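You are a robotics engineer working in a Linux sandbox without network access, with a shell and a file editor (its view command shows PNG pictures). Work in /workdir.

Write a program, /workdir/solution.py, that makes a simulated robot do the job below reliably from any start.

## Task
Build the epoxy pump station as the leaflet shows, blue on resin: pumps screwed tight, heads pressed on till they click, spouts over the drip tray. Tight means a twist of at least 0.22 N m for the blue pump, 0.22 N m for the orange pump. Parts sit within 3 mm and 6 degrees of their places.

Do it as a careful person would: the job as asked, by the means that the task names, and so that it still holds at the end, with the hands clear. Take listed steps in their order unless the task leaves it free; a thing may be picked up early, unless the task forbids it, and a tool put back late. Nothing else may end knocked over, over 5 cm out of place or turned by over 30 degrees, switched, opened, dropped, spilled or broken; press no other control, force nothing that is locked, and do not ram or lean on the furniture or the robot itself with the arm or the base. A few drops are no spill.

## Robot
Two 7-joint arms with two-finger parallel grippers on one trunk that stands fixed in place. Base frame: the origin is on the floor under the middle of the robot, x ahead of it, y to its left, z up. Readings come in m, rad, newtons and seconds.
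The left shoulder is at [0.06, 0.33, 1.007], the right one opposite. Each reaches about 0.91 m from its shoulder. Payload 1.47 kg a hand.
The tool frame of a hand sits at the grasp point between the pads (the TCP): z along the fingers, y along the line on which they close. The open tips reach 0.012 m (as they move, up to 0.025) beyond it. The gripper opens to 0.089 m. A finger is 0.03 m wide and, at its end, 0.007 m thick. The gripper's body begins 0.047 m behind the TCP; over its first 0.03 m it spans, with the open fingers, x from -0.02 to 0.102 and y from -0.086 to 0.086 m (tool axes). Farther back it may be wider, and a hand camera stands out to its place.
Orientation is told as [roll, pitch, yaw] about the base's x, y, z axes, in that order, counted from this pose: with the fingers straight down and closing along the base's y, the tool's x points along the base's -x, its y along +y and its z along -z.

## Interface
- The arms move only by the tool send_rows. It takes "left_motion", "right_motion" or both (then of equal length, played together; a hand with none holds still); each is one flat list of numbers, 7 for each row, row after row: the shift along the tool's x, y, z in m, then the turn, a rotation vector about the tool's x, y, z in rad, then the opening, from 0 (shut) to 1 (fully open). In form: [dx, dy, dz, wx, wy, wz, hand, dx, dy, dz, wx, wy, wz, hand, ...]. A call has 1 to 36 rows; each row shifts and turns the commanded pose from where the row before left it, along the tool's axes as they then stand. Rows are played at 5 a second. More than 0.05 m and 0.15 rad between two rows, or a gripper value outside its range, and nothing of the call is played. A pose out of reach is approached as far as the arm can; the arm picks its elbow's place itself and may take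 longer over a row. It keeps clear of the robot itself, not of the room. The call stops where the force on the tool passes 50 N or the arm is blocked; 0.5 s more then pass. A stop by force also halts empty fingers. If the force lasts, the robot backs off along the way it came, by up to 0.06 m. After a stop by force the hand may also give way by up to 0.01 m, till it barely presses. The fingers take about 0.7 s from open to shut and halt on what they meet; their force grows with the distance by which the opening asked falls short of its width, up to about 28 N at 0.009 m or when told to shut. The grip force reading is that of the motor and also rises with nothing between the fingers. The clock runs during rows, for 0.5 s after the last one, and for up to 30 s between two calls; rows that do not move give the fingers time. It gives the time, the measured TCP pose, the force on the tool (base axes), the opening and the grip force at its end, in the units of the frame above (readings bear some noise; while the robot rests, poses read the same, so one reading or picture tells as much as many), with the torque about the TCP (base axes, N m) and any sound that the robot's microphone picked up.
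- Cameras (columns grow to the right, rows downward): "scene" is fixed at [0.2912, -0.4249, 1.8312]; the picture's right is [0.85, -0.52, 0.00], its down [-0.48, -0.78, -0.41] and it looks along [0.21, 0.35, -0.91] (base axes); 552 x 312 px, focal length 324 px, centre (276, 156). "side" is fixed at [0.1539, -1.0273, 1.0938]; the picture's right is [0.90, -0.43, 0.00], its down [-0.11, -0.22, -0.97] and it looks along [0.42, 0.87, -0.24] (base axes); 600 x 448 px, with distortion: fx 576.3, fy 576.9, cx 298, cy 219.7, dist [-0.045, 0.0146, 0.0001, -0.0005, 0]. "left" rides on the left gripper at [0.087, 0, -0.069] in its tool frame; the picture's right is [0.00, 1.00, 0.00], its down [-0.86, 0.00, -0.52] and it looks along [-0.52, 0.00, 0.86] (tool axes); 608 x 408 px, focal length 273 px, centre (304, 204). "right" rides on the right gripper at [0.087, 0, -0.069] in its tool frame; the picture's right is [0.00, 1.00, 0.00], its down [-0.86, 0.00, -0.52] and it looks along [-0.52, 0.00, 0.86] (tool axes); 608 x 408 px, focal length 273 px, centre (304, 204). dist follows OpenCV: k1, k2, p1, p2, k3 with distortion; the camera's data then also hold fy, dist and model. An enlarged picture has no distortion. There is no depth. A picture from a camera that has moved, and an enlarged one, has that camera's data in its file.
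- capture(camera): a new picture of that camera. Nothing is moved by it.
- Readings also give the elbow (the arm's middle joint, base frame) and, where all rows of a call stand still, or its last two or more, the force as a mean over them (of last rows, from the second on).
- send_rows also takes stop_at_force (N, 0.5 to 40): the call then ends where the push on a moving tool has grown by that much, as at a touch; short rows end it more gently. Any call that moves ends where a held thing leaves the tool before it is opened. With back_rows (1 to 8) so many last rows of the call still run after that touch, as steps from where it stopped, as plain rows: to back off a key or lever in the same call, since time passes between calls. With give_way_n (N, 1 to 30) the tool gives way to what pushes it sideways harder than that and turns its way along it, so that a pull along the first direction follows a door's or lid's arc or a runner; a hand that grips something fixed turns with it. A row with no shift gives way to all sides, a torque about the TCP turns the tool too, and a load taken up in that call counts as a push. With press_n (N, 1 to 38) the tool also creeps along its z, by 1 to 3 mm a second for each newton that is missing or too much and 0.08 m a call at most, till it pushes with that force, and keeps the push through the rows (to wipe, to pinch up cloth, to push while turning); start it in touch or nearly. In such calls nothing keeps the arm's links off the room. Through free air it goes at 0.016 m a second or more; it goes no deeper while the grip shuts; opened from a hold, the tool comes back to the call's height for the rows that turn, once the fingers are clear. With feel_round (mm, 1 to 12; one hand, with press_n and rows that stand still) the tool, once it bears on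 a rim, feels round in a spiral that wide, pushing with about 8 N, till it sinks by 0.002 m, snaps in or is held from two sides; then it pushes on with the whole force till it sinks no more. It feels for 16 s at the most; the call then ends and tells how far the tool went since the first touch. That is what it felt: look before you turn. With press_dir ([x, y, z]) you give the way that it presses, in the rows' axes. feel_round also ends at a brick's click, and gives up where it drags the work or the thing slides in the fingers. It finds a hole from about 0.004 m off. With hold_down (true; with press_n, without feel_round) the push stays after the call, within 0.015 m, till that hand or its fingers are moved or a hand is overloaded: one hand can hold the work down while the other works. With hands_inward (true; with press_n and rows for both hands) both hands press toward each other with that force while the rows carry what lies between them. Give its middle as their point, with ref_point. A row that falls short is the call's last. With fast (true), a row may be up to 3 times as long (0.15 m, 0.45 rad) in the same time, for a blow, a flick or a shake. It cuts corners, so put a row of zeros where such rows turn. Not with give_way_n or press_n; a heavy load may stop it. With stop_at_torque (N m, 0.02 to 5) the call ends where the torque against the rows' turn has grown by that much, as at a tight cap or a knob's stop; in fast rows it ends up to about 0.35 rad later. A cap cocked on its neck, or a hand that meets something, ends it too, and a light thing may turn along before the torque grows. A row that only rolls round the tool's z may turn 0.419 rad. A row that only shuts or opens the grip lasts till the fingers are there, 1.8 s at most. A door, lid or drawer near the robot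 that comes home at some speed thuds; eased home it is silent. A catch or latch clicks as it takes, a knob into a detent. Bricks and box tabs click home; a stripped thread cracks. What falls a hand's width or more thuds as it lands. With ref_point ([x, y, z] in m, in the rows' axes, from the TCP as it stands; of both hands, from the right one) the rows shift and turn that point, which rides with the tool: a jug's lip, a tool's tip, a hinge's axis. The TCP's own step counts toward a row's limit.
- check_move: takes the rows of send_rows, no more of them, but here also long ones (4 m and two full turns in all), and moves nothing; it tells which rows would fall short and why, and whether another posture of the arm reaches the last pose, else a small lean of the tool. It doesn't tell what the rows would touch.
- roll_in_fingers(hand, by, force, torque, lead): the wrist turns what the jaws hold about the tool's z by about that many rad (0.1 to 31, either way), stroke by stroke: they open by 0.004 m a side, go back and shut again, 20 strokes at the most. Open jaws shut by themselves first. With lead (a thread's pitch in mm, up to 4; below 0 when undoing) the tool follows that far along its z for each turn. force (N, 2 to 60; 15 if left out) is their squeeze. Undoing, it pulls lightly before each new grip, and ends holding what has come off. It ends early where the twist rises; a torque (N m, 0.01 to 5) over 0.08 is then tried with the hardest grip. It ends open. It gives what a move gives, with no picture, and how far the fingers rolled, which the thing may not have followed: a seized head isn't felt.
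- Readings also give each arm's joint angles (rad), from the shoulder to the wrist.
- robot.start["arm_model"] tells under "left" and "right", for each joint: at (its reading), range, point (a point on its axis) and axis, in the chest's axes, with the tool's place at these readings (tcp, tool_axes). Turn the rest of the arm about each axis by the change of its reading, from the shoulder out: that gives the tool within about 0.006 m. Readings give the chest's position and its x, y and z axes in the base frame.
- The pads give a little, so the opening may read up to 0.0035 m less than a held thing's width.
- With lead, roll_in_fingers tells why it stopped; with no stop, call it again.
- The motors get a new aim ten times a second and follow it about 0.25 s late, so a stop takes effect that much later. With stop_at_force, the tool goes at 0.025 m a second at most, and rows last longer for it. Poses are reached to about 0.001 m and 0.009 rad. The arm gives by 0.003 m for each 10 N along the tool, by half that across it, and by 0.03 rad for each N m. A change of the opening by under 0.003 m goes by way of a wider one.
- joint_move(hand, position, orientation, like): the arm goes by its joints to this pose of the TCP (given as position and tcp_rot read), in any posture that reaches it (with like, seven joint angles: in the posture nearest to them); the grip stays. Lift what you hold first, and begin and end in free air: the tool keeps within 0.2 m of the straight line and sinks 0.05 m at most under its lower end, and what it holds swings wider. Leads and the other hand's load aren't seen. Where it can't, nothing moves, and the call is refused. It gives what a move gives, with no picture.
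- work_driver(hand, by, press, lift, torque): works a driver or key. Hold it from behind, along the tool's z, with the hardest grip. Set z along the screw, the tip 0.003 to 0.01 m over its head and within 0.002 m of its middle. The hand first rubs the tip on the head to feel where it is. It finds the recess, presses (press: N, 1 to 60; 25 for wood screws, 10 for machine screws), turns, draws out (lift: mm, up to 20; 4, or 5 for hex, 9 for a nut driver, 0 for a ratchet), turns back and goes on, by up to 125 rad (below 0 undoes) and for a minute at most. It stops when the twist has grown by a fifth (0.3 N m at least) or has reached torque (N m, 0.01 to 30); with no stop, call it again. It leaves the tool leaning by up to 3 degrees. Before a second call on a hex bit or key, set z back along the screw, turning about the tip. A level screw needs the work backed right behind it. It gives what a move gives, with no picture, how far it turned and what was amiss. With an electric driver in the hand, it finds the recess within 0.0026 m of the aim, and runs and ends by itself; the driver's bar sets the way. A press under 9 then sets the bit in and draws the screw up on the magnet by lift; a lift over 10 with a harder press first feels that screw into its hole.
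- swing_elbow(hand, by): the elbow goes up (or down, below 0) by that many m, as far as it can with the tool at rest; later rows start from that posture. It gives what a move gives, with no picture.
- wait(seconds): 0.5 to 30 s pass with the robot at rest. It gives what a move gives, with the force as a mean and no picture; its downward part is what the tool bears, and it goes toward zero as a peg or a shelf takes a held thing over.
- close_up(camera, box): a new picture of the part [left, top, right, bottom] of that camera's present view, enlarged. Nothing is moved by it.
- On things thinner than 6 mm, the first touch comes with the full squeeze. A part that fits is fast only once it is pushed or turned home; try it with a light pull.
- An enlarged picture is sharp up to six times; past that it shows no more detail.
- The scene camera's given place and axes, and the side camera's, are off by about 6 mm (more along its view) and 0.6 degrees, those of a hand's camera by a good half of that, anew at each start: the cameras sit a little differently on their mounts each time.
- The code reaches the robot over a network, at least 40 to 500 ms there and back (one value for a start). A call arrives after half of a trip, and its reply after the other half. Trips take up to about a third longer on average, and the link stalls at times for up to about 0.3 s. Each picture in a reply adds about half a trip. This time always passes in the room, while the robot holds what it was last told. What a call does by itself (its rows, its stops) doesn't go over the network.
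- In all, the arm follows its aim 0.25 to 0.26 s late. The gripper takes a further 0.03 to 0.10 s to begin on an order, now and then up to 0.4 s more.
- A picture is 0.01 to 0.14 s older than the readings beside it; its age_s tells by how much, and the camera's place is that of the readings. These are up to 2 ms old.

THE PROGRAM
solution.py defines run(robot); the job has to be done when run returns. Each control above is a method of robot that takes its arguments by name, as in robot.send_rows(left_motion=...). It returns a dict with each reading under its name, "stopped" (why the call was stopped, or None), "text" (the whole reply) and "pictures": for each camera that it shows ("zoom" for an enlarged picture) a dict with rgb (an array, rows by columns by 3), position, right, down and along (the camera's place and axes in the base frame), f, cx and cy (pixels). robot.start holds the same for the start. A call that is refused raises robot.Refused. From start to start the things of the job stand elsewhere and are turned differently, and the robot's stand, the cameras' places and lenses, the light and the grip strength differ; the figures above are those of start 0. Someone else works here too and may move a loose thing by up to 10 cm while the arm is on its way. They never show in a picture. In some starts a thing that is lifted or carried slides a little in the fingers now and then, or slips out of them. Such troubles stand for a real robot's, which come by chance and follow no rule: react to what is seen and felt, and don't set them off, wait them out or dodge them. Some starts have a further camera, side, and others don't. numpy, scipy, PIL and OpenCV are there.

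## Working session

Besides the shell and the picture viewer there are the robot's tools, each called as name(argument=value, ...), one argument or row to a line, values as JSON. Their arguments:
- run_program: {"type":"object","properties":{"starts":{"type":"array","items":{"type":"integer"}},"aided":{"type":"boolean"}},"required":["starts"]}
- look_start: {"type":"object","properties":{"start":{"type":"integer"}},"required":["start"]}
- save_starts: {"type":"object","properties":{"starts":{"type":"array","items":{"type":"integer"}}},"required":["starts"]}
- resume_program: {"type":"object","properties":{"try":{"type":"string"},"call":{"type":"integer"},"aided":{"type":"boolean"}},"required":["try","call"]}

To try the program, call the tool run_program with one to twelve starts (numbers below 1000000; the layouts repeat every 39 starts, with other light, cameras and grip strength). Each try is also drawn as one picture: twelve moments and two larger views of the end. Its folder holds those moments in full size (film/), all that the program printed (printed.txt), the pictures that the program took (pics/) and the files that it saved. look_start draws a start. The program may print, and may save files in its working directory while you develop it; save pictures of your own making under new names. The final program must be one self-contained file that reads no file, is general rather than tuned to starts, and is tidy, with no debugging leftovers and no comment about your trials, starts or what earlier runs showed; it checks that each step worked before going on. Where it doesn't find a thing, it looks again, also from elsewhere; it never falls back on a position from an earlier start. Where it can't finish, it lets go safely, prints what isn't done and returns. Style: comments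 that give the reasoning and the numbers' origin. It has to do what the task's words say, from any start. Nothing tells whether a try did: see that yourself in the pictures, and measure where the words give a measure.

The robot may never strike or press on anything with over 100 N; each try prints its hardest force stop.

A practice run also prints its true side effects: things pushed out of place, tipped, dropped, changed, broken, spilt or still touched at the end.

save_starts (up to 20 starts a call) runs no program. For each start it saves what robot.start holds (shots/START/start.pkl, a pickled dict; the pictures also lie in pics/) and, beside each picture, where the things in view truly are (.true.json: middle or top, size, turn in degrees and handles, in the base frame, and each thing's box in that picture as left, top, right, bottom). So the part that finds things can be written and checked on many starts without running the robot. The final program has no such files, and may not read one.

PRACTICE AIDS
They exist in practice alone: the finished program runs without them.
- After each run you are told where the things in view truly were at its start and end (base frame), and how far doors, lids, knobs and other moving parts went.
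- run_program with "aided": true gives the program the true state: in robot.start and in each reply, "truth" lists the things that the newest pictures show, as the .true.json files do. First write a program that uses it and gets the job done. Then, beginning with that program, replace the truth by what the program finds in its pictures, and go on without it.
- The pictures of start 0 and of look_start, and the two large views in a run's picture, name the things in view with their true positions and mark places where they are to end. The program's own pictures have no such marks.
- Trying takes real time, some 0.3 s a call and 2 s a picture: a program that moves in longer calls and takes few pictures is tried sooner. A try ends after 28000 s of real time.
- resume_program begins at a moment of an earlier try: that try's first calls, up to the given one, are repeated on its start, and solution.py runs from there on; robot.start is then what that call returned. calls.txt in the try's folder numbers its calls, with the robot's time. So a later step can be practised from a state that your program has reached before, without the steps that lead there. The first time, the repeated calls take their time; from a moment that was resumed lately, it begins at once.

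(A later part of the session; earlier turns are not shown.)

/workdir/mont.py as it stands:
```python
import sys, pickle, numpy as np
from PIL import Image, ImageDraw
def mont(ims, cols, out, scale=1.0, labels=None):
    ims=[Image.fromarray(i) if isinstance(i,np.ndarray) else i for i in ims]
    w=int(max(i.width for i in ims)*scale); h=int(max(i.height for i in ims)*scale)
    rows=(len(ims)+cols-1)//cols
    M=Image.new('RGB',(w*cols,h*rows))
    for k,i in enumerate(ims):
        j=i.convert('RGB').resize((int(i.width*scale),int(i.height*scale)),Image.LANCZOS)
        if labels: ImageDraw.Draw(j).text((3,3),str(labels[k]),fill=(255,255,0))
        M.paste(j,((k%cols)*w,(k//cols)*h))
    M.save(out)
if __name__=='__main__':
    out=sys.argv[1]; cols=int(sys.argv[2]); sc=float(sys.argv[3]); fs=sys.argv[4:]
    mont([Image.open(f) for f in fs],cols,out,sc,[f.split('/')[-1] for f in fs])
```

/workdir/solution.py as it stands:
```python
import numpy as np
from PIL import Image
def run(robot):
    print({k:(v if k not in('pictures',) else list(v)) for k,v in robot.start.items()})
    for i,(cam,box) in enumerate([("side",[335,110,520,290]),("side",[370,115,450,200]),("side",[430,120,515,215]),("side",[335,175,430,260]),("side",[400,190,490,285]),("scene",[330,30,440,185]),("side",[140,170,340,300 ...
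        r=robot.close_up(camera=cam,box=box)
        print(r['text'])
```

View /workdir/tmp/m1.png

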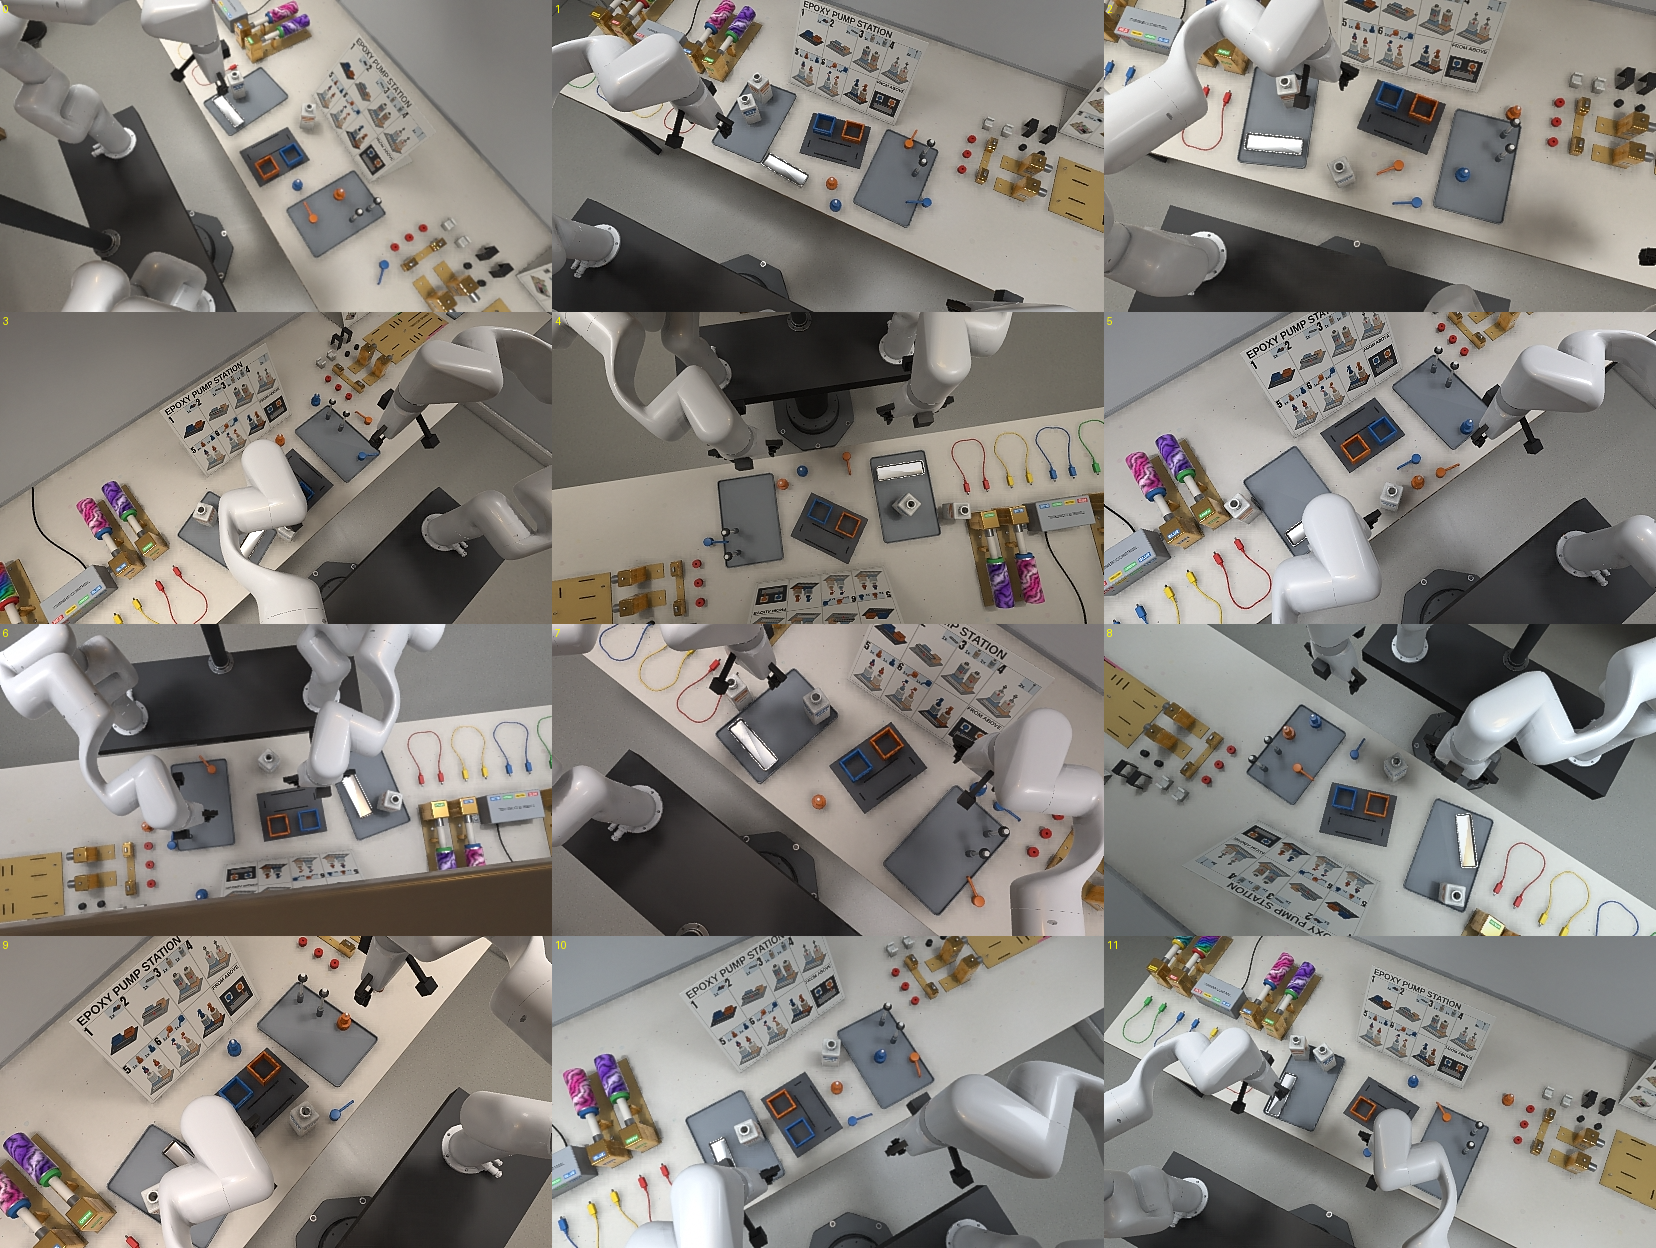

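```bash
cd /workdir; cat > truth.py <<'E'
import json,glob
def truth(i):
    T={}
    for f in glob.glob(f'/workdir/shots/{i}/pics/*.true.json'):
        for t in json.load(open(f))['things']:
            T[(t['name'],tuple(t['centre']))]=t
    return [T[k] for k in sorted(T)]
E
python3 - <<'E'
from truth import truth
import collections
D=collections.defaultdict(list)
for i in range(20):
    for t in truth(i): D[t['name']].append((i,t))
for n,l in D.items():
    print(n,l[0][1].get('size'),len(l))
    if any(k in n for k in ('pump','bottle','tube','drip')):
        print('   ',' | '.join(f"{i}:{t['centre'][0]:.2f},{t['centre'][1]:.2f},{t['centre'][2]:.3f},{t['yaw']:.0f}"+(f",T{t['tilt']}" if t['tilt'] else '') for i,t in l))
E
```

```text
blue pump [0.037, 0.037, 0.062] 20
    0:0.54,-0.15,0.771,-57 | 1:0.47,-0.27,0.771,6 | 2:0.44,-0.27,0.775,81 | 3:0.72,-0.38,0.771,-58 | 4:0.45,-0.07,0.771,47 | 5:0.54,-0.32,0.775,-91 | 6:0.67,-0.14,0.771,-157 | 7:0.65,-0.34,0.771,86 | 8:0.47,-0.43,0.775,73 | 9:0.69,-0.15,0.771,0 | 10:0.64,-0.39,0.775,-166 | 11:0.73,-0.15,0.771,-35 | 12:0.49,-0.02,0.771,-52 | 13:0.44,-0.10,0.771,93 | 14:0.57,-0.06,0.771,172 | 15:0.51,-0.41,0.771,110 | 16:0.48,-0.28,0.775,115 | 17:0.76,-0.36,0.775,-58 | 18:0.41,-0.31,0.775,18 | 19:0.69,-0.06,0.771,16
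blue pump head [0.028, 0.079, 0.024] 20
    0:0.61,-0.53,0.752,-54 | 1:0.59,-0.50,0.752,-157 | 2:0.33,-0.15,0.752,-163 | 3:0.41,-0.35,0.757,-35,T2 | 4:0.64,-0.38,0.752,171 | 5:0.55,-0.11,0.752,172 | 6:0.48,-0.21,0.752,-99 | 7:0.65,-0.44,0.752,0 | 8:0.47,-0.26,0.752,-87 | 9:0.36,-0.21,0.752,-12 | 10:0.50,-0.24,0.752,-9 | 11:0.45,-0.14,0.752,28 | 12:0.79,-0.22,0.752,-41 | 13:0.63,-0.48,0.752,75 | 14:0.35,-0.14,0.756,-169 | 15:0.67,-0.12,0.752,97 | 16:0.45,-0.19,0.756,-123 | 17:0.64,-0.54,0.752,-98 | 18:0.51,-0.51,0.752,-105 | 19:0.56,-0.29,0.756,-152
bottle tray [0.19, 0.29, 0.013] 20
    0:0.56,0.25,0.746,-83 | 1:0.64,0.11,0.746,-89 | 2:0.48,0.26,0.746,-81 | 3:0.53,0.22,0.746,-71 | 4:0.58,0.26,0.746,-90 | 5:0.65,0.22,0.746,-88 | 6:0.40,0.44,0.746,-77 | 7:0.46,0.19,0.746,-100 | 8:0.58,0.15,0.746,-78 | 9:0.56,0.21,0.746,-80 | 10:0.61,0.12,0.746,-89 | 11:0.56,0.18,0.746,-85 | 12:0.62,0.29,0.746,-89 | 13:0.54,0.15,0.746,-85 | 14:0.51,0.33,0.746,-93 | 15:0.57,0.28,0.746,-101 | 16:0.58,0.26,0.746,-90 | 17:0.64,0.16,0.746,-84 | 18:0.54,0.21,0.746,-95 | 19:0.52,0.22,0.746,-87
dip tube [0.026, 0.026, 0.127] 40
    0:0.63,-0.35,0.807,-90 | 0:0.70,-0.35,0.807,-90 | 1:0.67,-0.46,0.807,-91 | 1:0.74,-0.46,0.807,-91 | 2:0.52,-0.36,0.807,-90 | 2:0.58,-0.36,0.807,-90 | 3:0.56,-0.36,0.807,-90 | 3:0.64,-0.36,0.807,-90 | 4:0.61,-0.31,0.807,-90 | 4:0.69,-0.31,0.807,-90 | 5:0.69,-0.37,0.807,-86 | 5:0.76,-0.37,0.807,-86 | 6:0.41,-0.16,0.807,-90 | 6:0.48,-0.16,0.807,-90 | 7:0.50,-0.42,0.807,-96 | 7:0.57,-0.43,0.807,-96 | 8:0.62,-0.47,0.807,-90 | 8:0.69,-0.47,0.807,-90 | 9:0.58,-0.39,0.807,-89 | 9:0.65,-0.39,0.807,-89 | 10:0.67,-0.46,0.807,-90 | 10:0.73,-0.46,0.807,-90 | 11:0.59,-0.40,0.807,-90 | 11:0.66,-0.40,0.807,-90 | 12:0.67,-0.31,0.807,-90 | 12:0.73,-0.31,0.807,-90 | 13:0.57,-0.40,0.807,-89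 | 13:0.64,-0.40,0.807,-89 | 14:0.52,-0.26,0.807,-90 | 14:0.58,-0.26,0.807,-90 | 15:0.65,-0.32,0.807,-89 | 15:0.71,-0.32,0.807,-89 | 16:0.62,-0.30,0.807,-91 | 16:0.69,-0.30,0.807,-91 | 17:0.67,-0.41,0.807,-90 | 17:0.73,-0.41,0.807,-90 | 18:0.54,-0.39,0.807,-90 | 18:0.61,-0.39,0.807,-90 | 19:0.56,-0.37,0.807,-92 | 19:0.62,-0.37,0.807,-92
hardener dispenser bottle [0.052, 0.052, 0.123] 20
    0:0.71,0.04,0.801,55 | 1:0.73,0.13,0.805,167 | 2:0.54,0.24,0.805,115 | 3:0.61,0.24,0.805,123 | 4:0.66,0.40,0.801,173 | 5:0.70,0.35,0.801,-170 | 6:0.45,0.49,0.805,-21 | 7:0.46,0.31,0.801,80 | 8:0.68,0.21,0.805,-155 | 9:0.55,0.25,0.805,-112 | 10:0.61,0.06,0.805,-94 | 11:0.66,0.25,0.805,-65 | 12:0.72,0.29,0.805,-146 | 13:0.64,0.16,0.805,-83 | 14:0.58,0.15,0.801,-110 | 15:0.57,0.34,0.805,-175 | 16:0.47,0.10,0.801,-159 | 17:0.64,0.16,0.805,162 | 18:0.66,-0.01,0.801,90 | 19:0.57,0.26,0.805,-115
orange pump [0.037, 0.037, 0.062] 20
    0:0.65,-0.26,0.775,73 | 1:0.53,-0.23,0.771,-10 | 2:0.65,-0.37,0.771,-136 | 3:0.68,-0.14,0.771,27 | 4:0.49,-0.14,0.771,94 | 5:0.49,-0.09,0.771,-22 | 6:0.44,-0.29,0.771,13 | 7:0.37,-0.03,0.771,-49 | 8:0.55,-0.47,0.775,-93 | 9:0.51,-0.41,0.775,-169 | 10:0.62,-0.23,0.771,37 | 11:0.82,-0.47,0.771,140 | 12:0.62,-0.41,0.771,-176 | 13:0.74,-0.47,0.771,-96 | 14:0.53,-0.40,0.771,-111 | 15:0.47,-0.12,0.771,-35 | 16:0.52,-0.11,0.771,-2 | 17:0.55,-0.10,0.771,63 | 18:0.39,-0.19,0.771,146 | 19:0.41,-0.28,0.775,-74
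orange pump head [0.028, 0.079, 0.024] 20
    0:0.53,-0.26,0.756,175 | 1:0.79,-0.41,0.756,83 | 2:0.41,-0.08,0.752,-143 | 3:0.54,-0.47,0.752,96 | 4:0.45,0.09,0.752,92 | 5:0.47,-0.19,0.752,-11 | 6:0.25,-0.08,0.756,-55 | 7:0.43,-0.48,0.752,148 | 8:0.63,-0.35,0.756,177 | 9:0.53,-0.57,0.752,86 | 10:0.56,-0.48,0.756,-105 | 11:0.68,-0.28,0.756,145 | 12:0.49,-0.10,0.752,180 | 13:0.68,-0.29,0.756,142 | 14:0.43,-0.43,0.752,-104 | 15:0.57,-0.22,0.756,123 | 16:0.48,-0.00,0.752,-155 | 17:0.51,-0.19,0.752,-150 | 18:0.79,-0.44,0.752,-133 | 19:0.42,-0.10,0.752,-108
pump stand [0.21, 0.16, 0.043] 20
    0:0.53,-0.01,0.761,179 | 1:0.68,-0.18,0.761,-81 | 2:0.57,-0.07,0.761,-96 | 3:0.52,-0.09,0.761,4 | 4:0.65,-0.00,0.761,56 | 5:0.71,-0.05,0.761,90 | 6:0.45,0.18,0.761,-87 | 7:0.54,-0.10,0.761,-16 | 8:0.64,-0.14,0.761,112 | 9:0.56,-0.10,0.761,-95 | 10:0.60,-0.10,0.761,5 | 11:0.59,-0.09,0.761,84 | 12:0.70,-0.00,0.761,70 | 13:0.61,-0.10,0.761,-71 | 14:0.42,0.05,0.761,7 | 15:0.61,0.03,0.761,-163 | 16:0.65,0.03,0.761,-98 | 17:0.69,-0.10,0.761,83 | 18:0.55,-0.14,0.761,7 | 19:0.57,-0.05,0.761,-90
red lead None 12
red plug [0.015, 0.015, 0.05] 17
resin dispenser bottle [0.052, 0.052, 0.123] 20
    0:0.55,0.30,0.805,82 | 1:0.64,0.13,0.805,136 | 2:0.36,0.04,0.801,41 | 3:0.40,0.07,0.801,-74 | 4:0.62,0.25,0.805,39 | 5:0.49,0.00,0.801,-144 | 6:0.28,0.12,0.801,133 | 7:0.56,0.12,0.805,163 | 8:0.47,-0.12,0.801,-24 | 9:0.42,-0.11,0.801,75 | 10:0.71,-0.26,0.801,56 | 11:0.66,0.16,0.805,155 | 12:0.52,0.13,0.801,-85 | 13:0.55,0.20,0.805,15 | 14:0.51,0.38,0.805,-43 | 15:0.67,0.29,0.805,-30 | 16:0.66,0.41,0.801,-110 | 17:0.72,0.13,0.805,-24 | 18:0.45,0.03,0.801,-176 | 19:0.43,-0.02,0.801,-105
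steel drip tray [0.16, 0.05, 0.016] 20
    0:0.47,0.24,0.752,-83 | 1:0.51,-0.07,0.748,-96 | 2:0.39,0.24,0.752,-81 | 3:0.45,0.20,0.752,-71 | 4:0.50,0.26,0.752,-90 | 5:0.57,0.22,0.752,-88 | 6:0.41,0.40,0.752,18 | 7:0.38,0.20,0.752,-100 | 8:0.52,0.17,0.752,37 | 9:0.56,0.15,0.752,0 | 10:0.57,0.16,0.752,177 | 11:0.49,0.24,0.752,-174 | 12:0.61,0.29,0.752,60 | 13:0.45,0.14,0.752,-85 | 14:0.43,0.33,0.752,-93 | 15:0.49,0.30,0.752,-101 | 16:0.57,0.22,0.752,-175 | 17:0.56,0.15,0.752,-84 | 18:0.61,0.21,0.752,81 | 19:0.44,0.22,0.752,-87
pump station leaflet [0.42, 0.193, 0.265] 4
    2:0.79,-0.05,0.873,-89 | 6:0.69,0.15,0.873,-90 | 7:0.79,-0.08,0.873,-87 | 13:0.84,-0.13,0.873,-93
spinner motor [0.124, 0.048, 0.096] 1
thumb nut [0.026, 0.025, 0.02] 10
pump tray [0.19, 0.29, 0.04] 15
    3:0.54,-0.31,0.760,-90 | 4:0.58,-0.26,0.760,-90 | 5:0.65,-0.33,0.760,-86 | 6:0.39,-0.11,0.760,-90 | 7:0.47,-0.37,0.760,-96 | 8:0.59,-0.42,0.760,-90 | 9:0.55,-0.34,0.760,-89 | 11:0.56,-0.35,0.760,-90 | 13:0.54,-0.35,0.760,-89 | 14:0.48,-0.21,0.760,-90 | 15:0.61,-0.27,0.760,-89 | 16:0.59,-0.25,0.760,-91 | 17:0.64,-0.36,0.760,-90 | 18:0.51,-0.34,0.760,-90 | 19:0.53,-0.32,0.760,-92
support bridge [0.024, 0.166, 0.042] 1
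yellow plug [0.015, 0.015, 0.05] 1
```

View /workdir/tmp/m2.png

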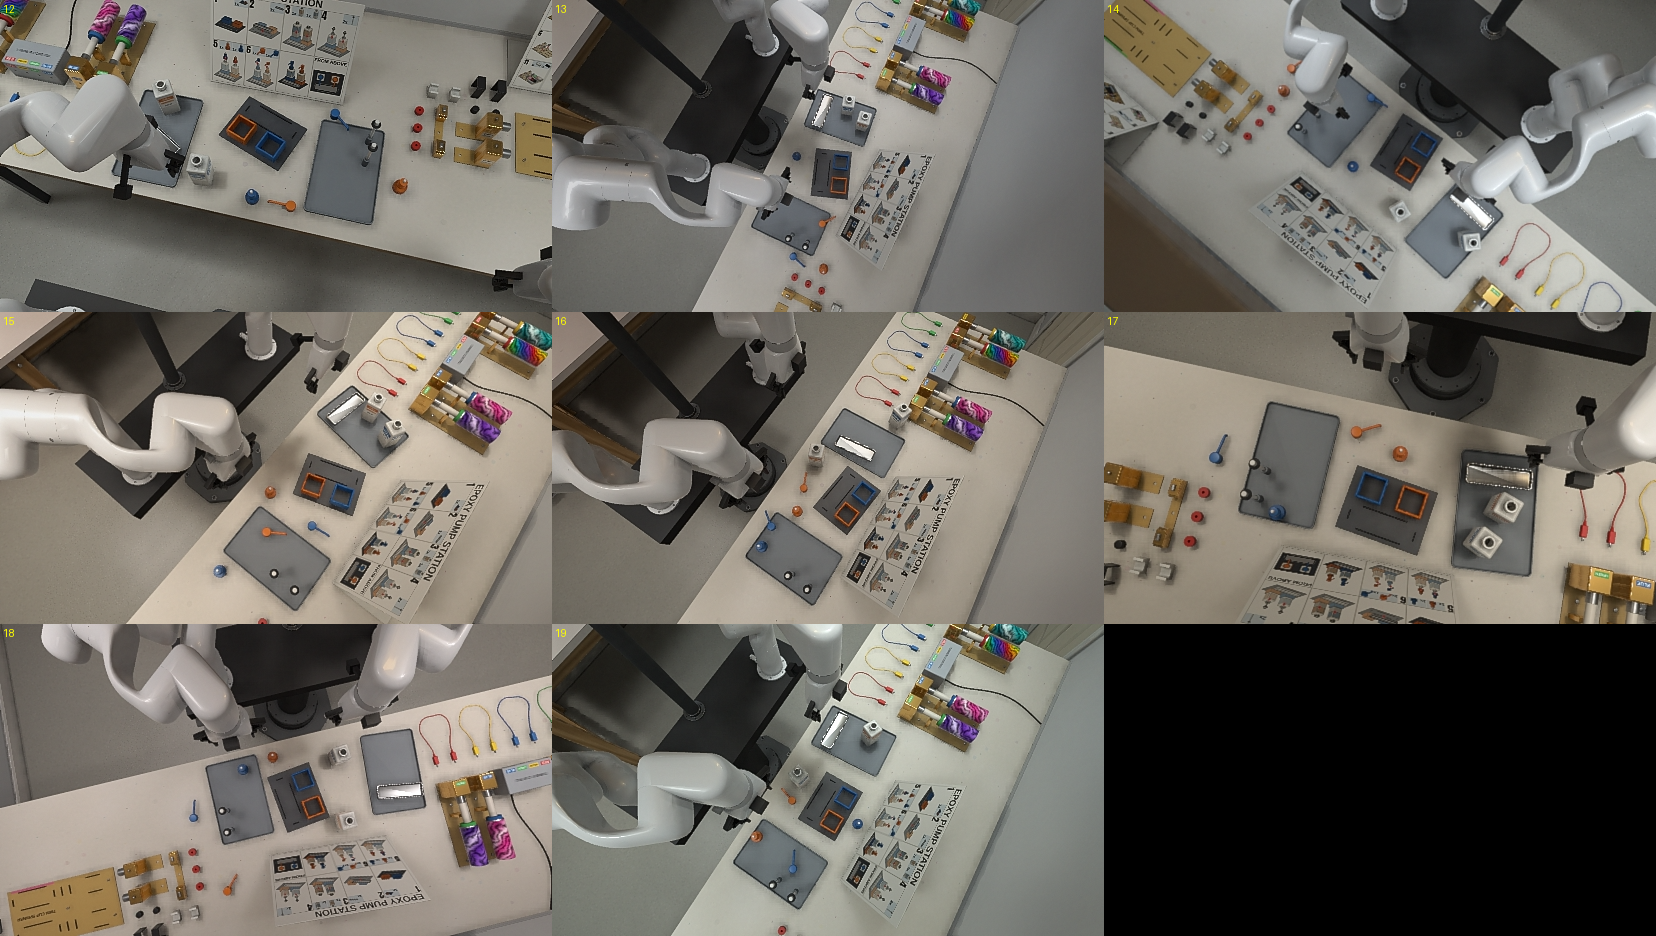

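```bash
cd /workdir; cat > lib0.py <<'E'
import numpy as np, cv2, pickle
from scipy.spatial.transform import Rotation as Rot
R0=np.diag([-1.,1,-1])
def rmat(rpy): return Rot.from_euler('xyz',rpy).as_matrix()@R0
def down(yaw,pitch=0.,roll=0.): return rmat([roll,pitch,yaw])
class Bot:
    def __init__(s,robot):
        s.r=robot; s.last=robot.start; s.grip={h:robot.start[h+'_finger_gap']/0.089 for h in('left','right')}
        s.grip={h:min(1,max(0,g)) for h,g in s.grip.items()}
        s.n=0
    def pose(s,h): return np.array(s.last[h+'_position']),rmat(s.last[h+'_tcp_rot'])
    def call(s,name,**k):
        r=getattr(s.r,name)(**k)
        if 'left_position' in r: s.last=r
        return r
    def rows(s,h,way,step=0.04,turn=0.12,grip=None):
        p,R=s.pose(h); out=[]
        g=s.grip[h] if grip is None else grip
        for q,Q in way:
            q=np.array(q,float); Q=R if Q is None else Q
            w=Rot.from_matrix(R.T@Q).as_rotvec()
            n=max(1,int(np.ceil(max(np.linalg.norm(q-p)/step,np.linalg.norm(w)/turn))))
            d=(q-p)/n; dR=Rot.from_rotvec(w/n).as_matrix()
            for i in range(n):
                out.append([*(R.T@d),*(w/n),g]); R=R@dR
            p=q
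        return out
    def send(s,h,rows,**k):
        for i in range(0,len(rows),36):
            r=s.call('send_rows',**{h+'_motion':[float(x) for row in rows[i:i+36] for x in row]},**k)
            s.grip[h]=rows[i:i+36][-1][6]
            if r['stopped']: break
        return r
    def go(s,h,p,R=None,step=0.04,grip=None,**k):
        r=s.send(h,s.rows(h,[(p,R)],step,grip=grip),**k)
        return r
    def hand(s,h,g): return s.send(h,[[0,0,0,0,0,0,g]])
    def show(s,h,tag=''):
        r=s.last
        print(tag,'t',r['time'],'p',r[h+'_position'],'rot',r[h+'_tcp_rot'],'F',r[h+'_wrist_force'],'T',r[h+'_wrist_torque'],'gap',r[h+'_finger_gap'],r[h+'_grasp_force'],'stop',r['stopped'], 'q',r[h+'_joint angles'])
        extra=[l for l in r['text'].split('\n') if not l.startswith(('left_','right_','time','chest'))]
        if extra: print('     >>',extra)
E
cat > exp.py <<'E'
def run(robot):
    b=Bot(robot)
    r=b.go('left',[0.58,-0.02,1.02],down(0,-0.45)); print(r['text'],list(r),list(r['pictures'])); b.show('left')
    r=b.call('capture',camera='left'); print(r['text'],list(r))
    r=b.go('left',[0.64,-0.05,0.95],down(0,-0.75));b.show('left')
    r=b.call('capture',camera='left')
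    for box in [[100,0,500,270],[150,20,310,127],[300,20,460,127],[150,110,310,217],[300,110,460,217]]:
        r=b.call('close_up',camera='left',box=box); print(r['text'],r['pictures']['zoom']['rgb'].shape)
E
cat lib0.py exp.py > solution.py
```

```text
(no output)
```

run_program(
  starts=[0],
)

```text
start 0: the program ran to its end; ended at 8 s after 9 calls; force stops 0; side effects: none; picture: runs/003_start0/film.png
truly, at the start (base frame, m): pump stand middle [0.531, -0.013, 0.761], turned 179.0 degrees; steel drip tray middle [0.474, 0.241, 0.752], turned -83.0 degrees; resin dispenser bottle middle [0.547, 0.298, 0.805], turned 82.0 degrees; dip tube middle [0.634, -0.35, 0.807], turned -90.0 degrees; hardener dispenser bottle middle [0.708, 0.043, 0.801], turned 55.0 degrees; dip tube middle [0.704, -0.351, 0.807], turned -90.0 degrees; blue pump middle [0.542, -0.154, 0.771], turned -57.0 degrees; blue pump head middle [0.615, -0.534, 0.752], turned -54.0 degrees; orange pump middle [0.646, -0.257, 0.775], turned 73.0 degrees; orange pump head middle [0.525, -0.256, 0.756], turned 175.0 degrees; bottle tray middle [0.558, 0.252, 0.746], turned -83.0 degrees; red lead middle [0.486, 0.453, 0.743]; red plug middle [0.59, 0.42, 0.747], turned -90.0 degrees
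truly, at the end (base frame, m): pump stand middle [0.531, -0.013, 0.761], turned 179.0 degrees; steel drip tray middle [0.474, 0.241, 0.752], turned -83.0 degrees; resin dispenser bottle middle [0.547, 0.298, 0.805], turned 82.0 degrees; dip tube middle [0.634, -0.35, 0.807], turned -90.0 degrees; hardener dispenser bottle middle [0.708, 0.043, 0.801], turned 55.0 degrees; dip tube middle [0.704, -0.351, 0.807], turned -90.0 degrees; blue pump middle [0.542, -0.154, 0.771], turned -57.0 degrees; blue pump head middle [0.615, -0.534, 0.752], turned -54.0 degrees; orange pump middle [0.646, -0.257, 0.775], turned 73.0 degrees; orange pump head middle [0.525, -0.256, 0.756], turned 175.0 degrees; pump station leaflet middle [0.877, -0.074, 0.873], turned -94.0 degrees; pump tray middle [0.604, -0.3, 0.76], turned -90.0 degrees; bottle tray middle [0.558, 0.252, 0.746], turned -83.0 degrees
time: 1.9
left_position: [0.5806, -0.0196, 1.0211]
left_tcp_rot: [0.0, -0.449, 0.002]
left_wrist_force: [0.6, -0.9, 0.6]
left_wrist_torque: [0.03, 0.03, 0.03]
left_finger_gap: 0.0885
left_grasp_force: 0.1
left_joint angles: [0.775, 0.253, -0.12, 1.702, -0.323, 0.855, -2.304]
left_elbow: [0.1528, 0.2481, 1.2748]
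right_position: [0.3438, -0.6123, 1.0931]
right_tcp_rot: [0.0, 0.0, 0.0]
right_wrist_force: [0.0, 0.1, 0.7]
right_wrist_torque: [-0.01, 0.03, 0.01]
right_finger_gap: 0.0888
right_grasp_force: 0.1
right_joint angles: [-0.942, -0.264, 0.136, 1.951, 0.035, 1.45, 2.327]
right_elbow: [0.0504, -0.3058, 1.3028]
left joints allow a turn about the tool's z of: [0.698, -6.109]
chest position: [0.0, -0.0001, 1.007]
chest axes: [[1.0, 0.0, 0.0001], [0.0, 1.0, -0.0001], [-0.0001, 0.0001, 1.0]] ['stopped', 'text', 'time', 'left_position', 'left_tcp_rot', 'left_wrist_force', 'left_wrist_torque', 'left_finger_gap', 'left_grasp_force', 'left_joint angles', 'left_elbow', 'right_position', 'right_tcp_rot', 'right_wrist_force', 'right_wrist_torque', 'right_finger_gap', 'right_grasp_force', 'right_joint angles', 'right_elbow', "left joints allow a turn about the tool's z of", 'chest position', 'chest axes', 'pictures'] []
 t 1.9 p [0.5806, -0.0196, 1.0211] rot [0.0, -0.449, 0.002] F [0.6, -0.9, 0.6] T [0.03, 0.03, 0.03] gap 0.0885 0.1 stop None q [0.775, 0.253, -0.12, 1.702, -0.323, 0.855, -2.304]
     >> ["left joints allow a turn about the tool's z of: [0.698, -6.109]"]
taken ['stopped', 'text', 'taken', 'pictures']
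 t 4.7 p [0.6402, -0.0508, 0.9502] rot [0.0, -0.75, -0.002] F [-0.5, 0.9, 0.5] T [-0.01, 0.05, -0.03] gap 0.0885 0.1 stop None q [0.887, 0.469, -0.283, 1.723, -0.756, 0.463, -1.871]
     >> ["left joints allow a turn about the tool's z of: [1.222, -6.109]"]
1.51 times; it has an f, cx and cy of its own (408, 608, 3)
3.80 times; it has an f, cx and cy of its own (408, 608, 3)
3.80 times; it has an f, cx and cy of its own (408, 608, 3)
3.80 times; it has an f, cx and cy of its own (408, 608, 3)
3.80 times; it has an f, cx and cy of its own (408, 608, 3)
```

```bash
cd /workdir; ls runs/003_start0/pics; cat runs/003_start0/calls.txt; python3 mont.py tmp/a.png 2 1.3 runs/003_start0/pics/00[1-9]*.png
```

```text
000_left.json
000_left.png
000_right.json
000_right.png
000_scene.json
000_scene.png
000_side.json
000_side.png
002_left.json
002_left.png
004_left.json
004_left.png
005_zoom.json
005_zoom.png
007_zoom.json
007_zoom.png
008_zoom.json
008_zoom.png
009_zoom.json
009_zoom.png
010_zoom.json
010_zoom.png
1 1.9 s send_rows
2 2.3 s capture
3 4.7 s send_rows
4 5.0 s capture
5 5.5 s close_up
6 5.9 s close_up
7 6.5 s close_up
8 7.0 s close_up
9 7.5 s close_up
```

View /workdir/tmp/a.png

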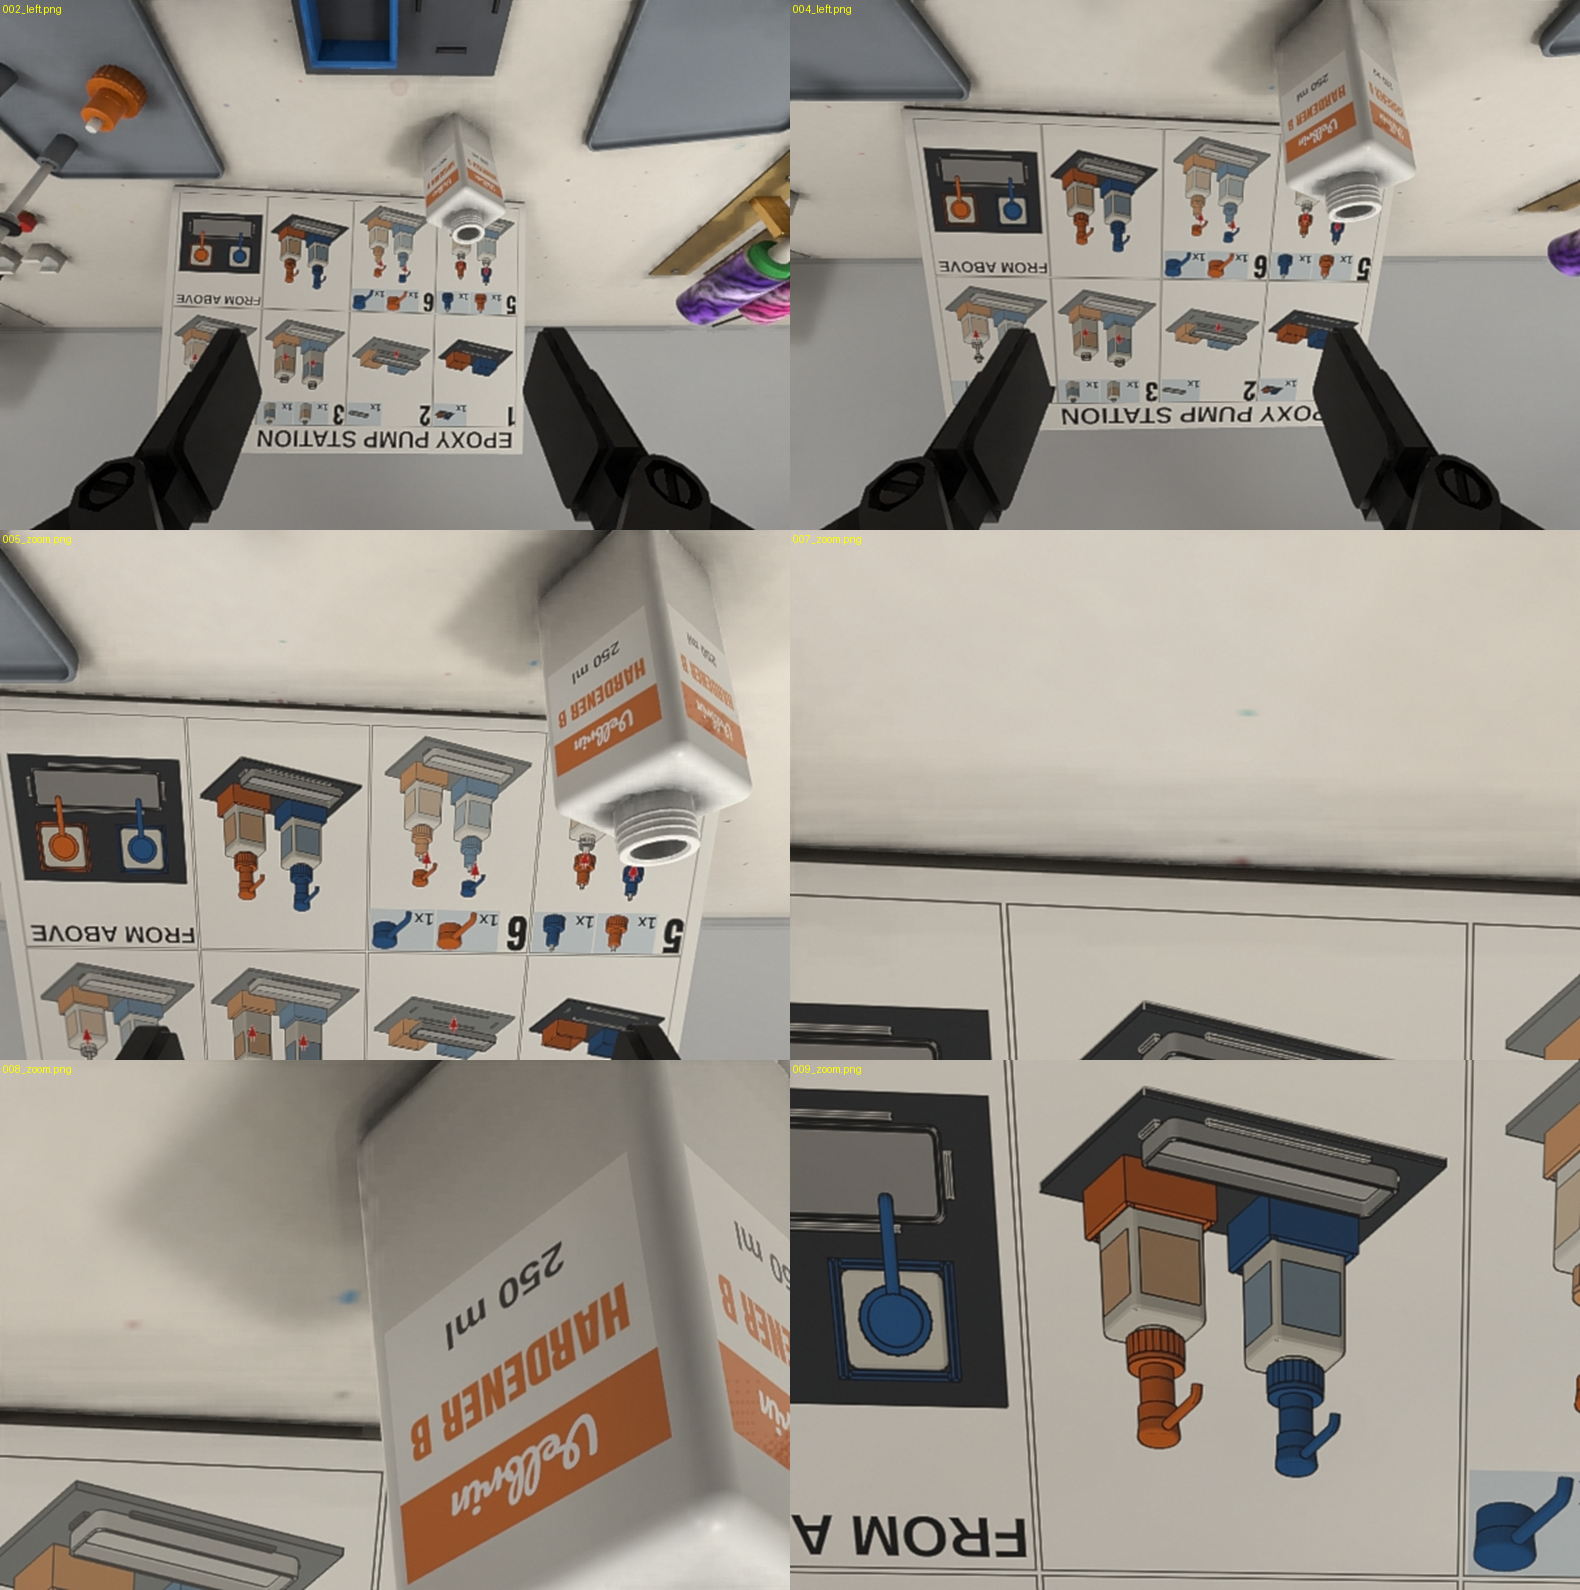

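```bash
cd /workdir; cat >> lib0.py <<'E'
CAMP=np.array([0.087,0,-0.069]); CAMA=0.5425
def proj(c,P):
    P=np.asarray(P,float)-np.array(c['position'])
    z=P@np.array(c['along'])
    return np.stack([c['cx']+c['f']*(P@np.array(c['right']))/z,c['cy']+c['f']*(P@np.array(c['down']))/z],-1)
def look_pose(target,dist,yaw,tilt):
    "camera dist from the target, leaning by tilt from straight down, looking along yaw"
    R=down(yaw,CAMA-tilt)
    a=R@np.array([-np.sin(CAMA),0,np.cos(CAMA)])
    return np.array(target)-dist*a-R@CAMP,R
def zoom(b,cam,c,P,size):
    u=proj(c,P); z=(np.array(P)-c['position'])@np.array(c['along']); H,W=c['rgb'].shape[:2]
    h=size*c['f']/z/2; w=h*W/H
    return b.call('close_up',camera=cam,box=[int(max(0,u[0]-w)),int(max(0,u[1]-h)),int(min(W,u[0]+w)),int(min(H,u[1]+h))])['pictures']['zoom']
E
cat > exp.py <<'E'
def run(robot):
    b=Bot(robot); out=[]
    c=robot.start['pictures']['side']
    for P,s in [([0.646,-0.257,0.775],.11),([0.525,-0.24,0.756],.11),([0.634,-0.35,0.81],.15),([0.615,-0.534,0.752],.09),([0.708,0.043,0.801],.16),([0.531,-0.013,0.761],.15)]:
        out.append(zoom(b,'side',c,P,s))
    def view(h,T,d,yaw,tilt,s):
        p,R=look_pose(T,d,yaw,tilt); b.go(h,p,R); b.show(h)
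        c=b.call('capture',camera=h)['pictures'][h]
        out.append(c); out.append(zoom(b,h,c,T,s))
    view('left',[0.531,-0.013,0.76],0.3,0,0,0.24)
    view('left',[0.531,-0.013,0.76],0.3,-0.8,0.5,0.22)
    view('left',[0.474,0.241,0.752],0.3,0,0,0.15)
    view('left',[0.547,0.298,0.86],0.2,0,0,0.1)
    view('right',[0.646,-0.257,0.775],0.3,0,0,0.1)
    view('right',[0.525,-0.24,0.756],0.3,0,0,0.1)
    view('right',[0.634,-0.35,0.86],0.2,0,0.1,0.08)
    pickle.dump(out,open('geo.pkl','wb'))
E
cat lib0.py exp.py > solution.py
```

```text
(no output)
```

run_program(
  starts=[0],
  aided=true,
)

```text
start 0: the program ran to its end; ended at 25 s after 27 calls; force stops 0; side effects: none; picture: runs/004_start0/film.png
truly, at the start (base frame, m): pump stand middle [0.531, -0.013, 0.761], turned 179.0 degrees; steel drip tray middle [0.474, 0.241, 0.752], turned -83.0 degrees; resin dispenser bottle middle [0.547, 0.298, 0.805], turned 82.0 degrees; dip tube middle [0.634, -0.35, 0.807], turned -90.0 degrees; hardener dispenser bottle middle [0.708, 0.043, 0.801], turned 55.0 degrees; dip tube middle [0.704, -0.351, 0.807], turned -90.0 degrees; blue pump middle [0.542, -0.154, 0.771], turned -57.0 degrees; blue pump head middle [0.615, -0.534, 0.752], turned -54.0 degrees; orange pump middle [0.646, -0.257, 0.775], turned 73.0 degrees; orange pump head middle [0.525, -0.256, 0.756], turned 175.0 degrees; bottle tray middle [0.558, 0.252, 0.746], turned -83.0 degrees; red lead middle [0.486, 0.453, 0.743]; red plug middle [0.59, 0.42, 0.747], turned -90.0 degrees
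truly, at the end (base frame, m): pump stand middle [0.531, -0.013, 0.761], turned 179.0 degrees; steel drip tray middle [0.474, 0.241, 0.752], turned -83.0 degrees; resin dispenser bottle middle [0.547, 0.298, 0.805], turned 82.0 degrees; dip tube middle [0.634, -0.35, 0.807], turned -90.0 degrees; hardener dispenser bottle middle [0.708, 0.043, 0.801], turned 55.0 degrees; dip tube middle [0.704, -0.351, 0.807], turned -90.0 degrees; blue pump middle [0.542, -0.154, 0.771], turned -57.0 degrees; blue pump head middle [0.615, -0.534, 0.752], turned -54.0 degrees; orange pump middle [0.646, -0.257, 0.775], turned 73.0 degrees; orange pump head middle [0.525, -0.256, 0.756], turned 175.0 degrees; pump tray middle [0.604, -0.3, 0.76], turned -90.0 degrees; bottle tray middle [0.558, 0.252, 0.746], turned -83.0 degrees; red plug middle [0.59, 0.42, 0.747], turned -90.0 degrees; red plug middle [0.59, 0.486, 0.747], turned -90.0 degrees; thumb nut middle [0.7, -0.495, 0.75], turned -90.0 degrees; red lead middle [0.486, 0.453, 0.743]
 t 5.4 p [0.5517, 0.0112, 0.9724] rot [-0.001, 0.466, -0.002] F [0.4, -0.8, 0.3] T [0.02, 0.0, 0.03] gap 0.0885 0.1 stop None q [0.503, 1.047, -0.136, 0.419, 0.346, 2.094, -2.623]
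     >> ['left hand out of reach, approached as far as the arm can: row 7 (row 7: the arm is stretched; short by 0.034 m and 0.07 rad)', "left joints allow a turn about the tool's z of: [0.524, -5.76]"]
 t 8.8 p [0.4888, 0.0291, 0.9501] rot [0.004, 0.045, -0.799] F [0.6, 0.1, -0.7] T [0.0, 0.01, 0.02] gap 0.0885 0.0 stop None q [-0.295, 0.41, 1.063, 1.785, -0.386, 1.22, -3.058]
     >> ["left joints allow a turn about the tool's z of: [0.349, -6.283]"]
 t 12.2 p [0.5118, 0.2411, 0.9469] rot [-0.009, 0.543, -0.002] F [0.1, -0.9, -0.2] T [0.0, -0.04, 0.0] gap 0.0885 0.1 stop None q [-0.436, 0.564, 0.78, 1.494, -0.197, 1.752, -2.763]
     >> ["left joints allow a turn about the tool's z of: [0.873, -6.109]"]
 t 14.7 p [0.5868, 0.2976, 0.9565] rot [-0.005, 0.546, 0.0] F [-0.1, -0.4, -0.2] T [0.02, -0.02, -0.04] gap 0.0885 0.0 stop None q [-0.288, 0.852, 0.674, 0.948, -0.346, 2.005, -2.868]
     >> ["left joints allow a turn about the tool's z of: [0.175, -6.283]"]
 t 19.0 p [0.6238, -0.3167, 0.9903] rot [0.002, 0.448, 0.007] F [-0.3, 0.0, -0.3] T [-0.03, -0.01, 0.02] gap 0.0888 0.0 stop None q [0.145, 0.991, -0.478, 0.489, 0.358, 2.152, 3.046]
     >> ['right hand out of reach, approached as far as the arm can: row 11 (row 11: joint 7 at its end (1 is at the shoulder); short by 0.011 m and 0.017 rad)', "right joints allow a turn about the tool's z of: [0.0, -6.283]"]
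 t 21.5 p [0.5636, -0.2421, 0.9537] rot [-0.002, 0.54, -0.009] F [0.7, 1.1, 0.5] T [0.03, -0.02, -0.02] gap 0.0888 0.1 stop None q [0.541, 0.754, -0.693, 1.131, 0.414, 1.941, 3.06]
     >> ["right joints allow a turn about the tool's z of: [0.0, -6.283]"]
 t 24.1 p [0.6301, -0.3125, 0.9554] rot [-0.005, 0.477, -0.002] F [-0.1, -0.7, -0.1] T [0.05, 0.04, -0.03] gap 0.0888 0.0 stop None q [0.129, 1.129, -0.595, 0.347, 0.496, 2.194, 3.06]
     >> ['right hand out of reach, approached as far as the arm can: row 3 (row 3: joint 7 at its end (1 is at the shoulder); short by 0.013 m and 0.0 rad)', "right joints allow a turn about the tool's z of: [0.0, -6.283]"]
```

```bash
cd /workdir; python3 - <<'E'
import pickle
from mont import mont
o=pickle.load(open('runs/004_start0/geo.pkl','rb'))
mont([c['rgb'] for c in o[:6]],3,'tmp/a.png',1,range(6))
mont([c['rgb'] for c in o[6:]],3,'tmp/b.png',1,range(6,20))
E
```

```text
(no output)
```

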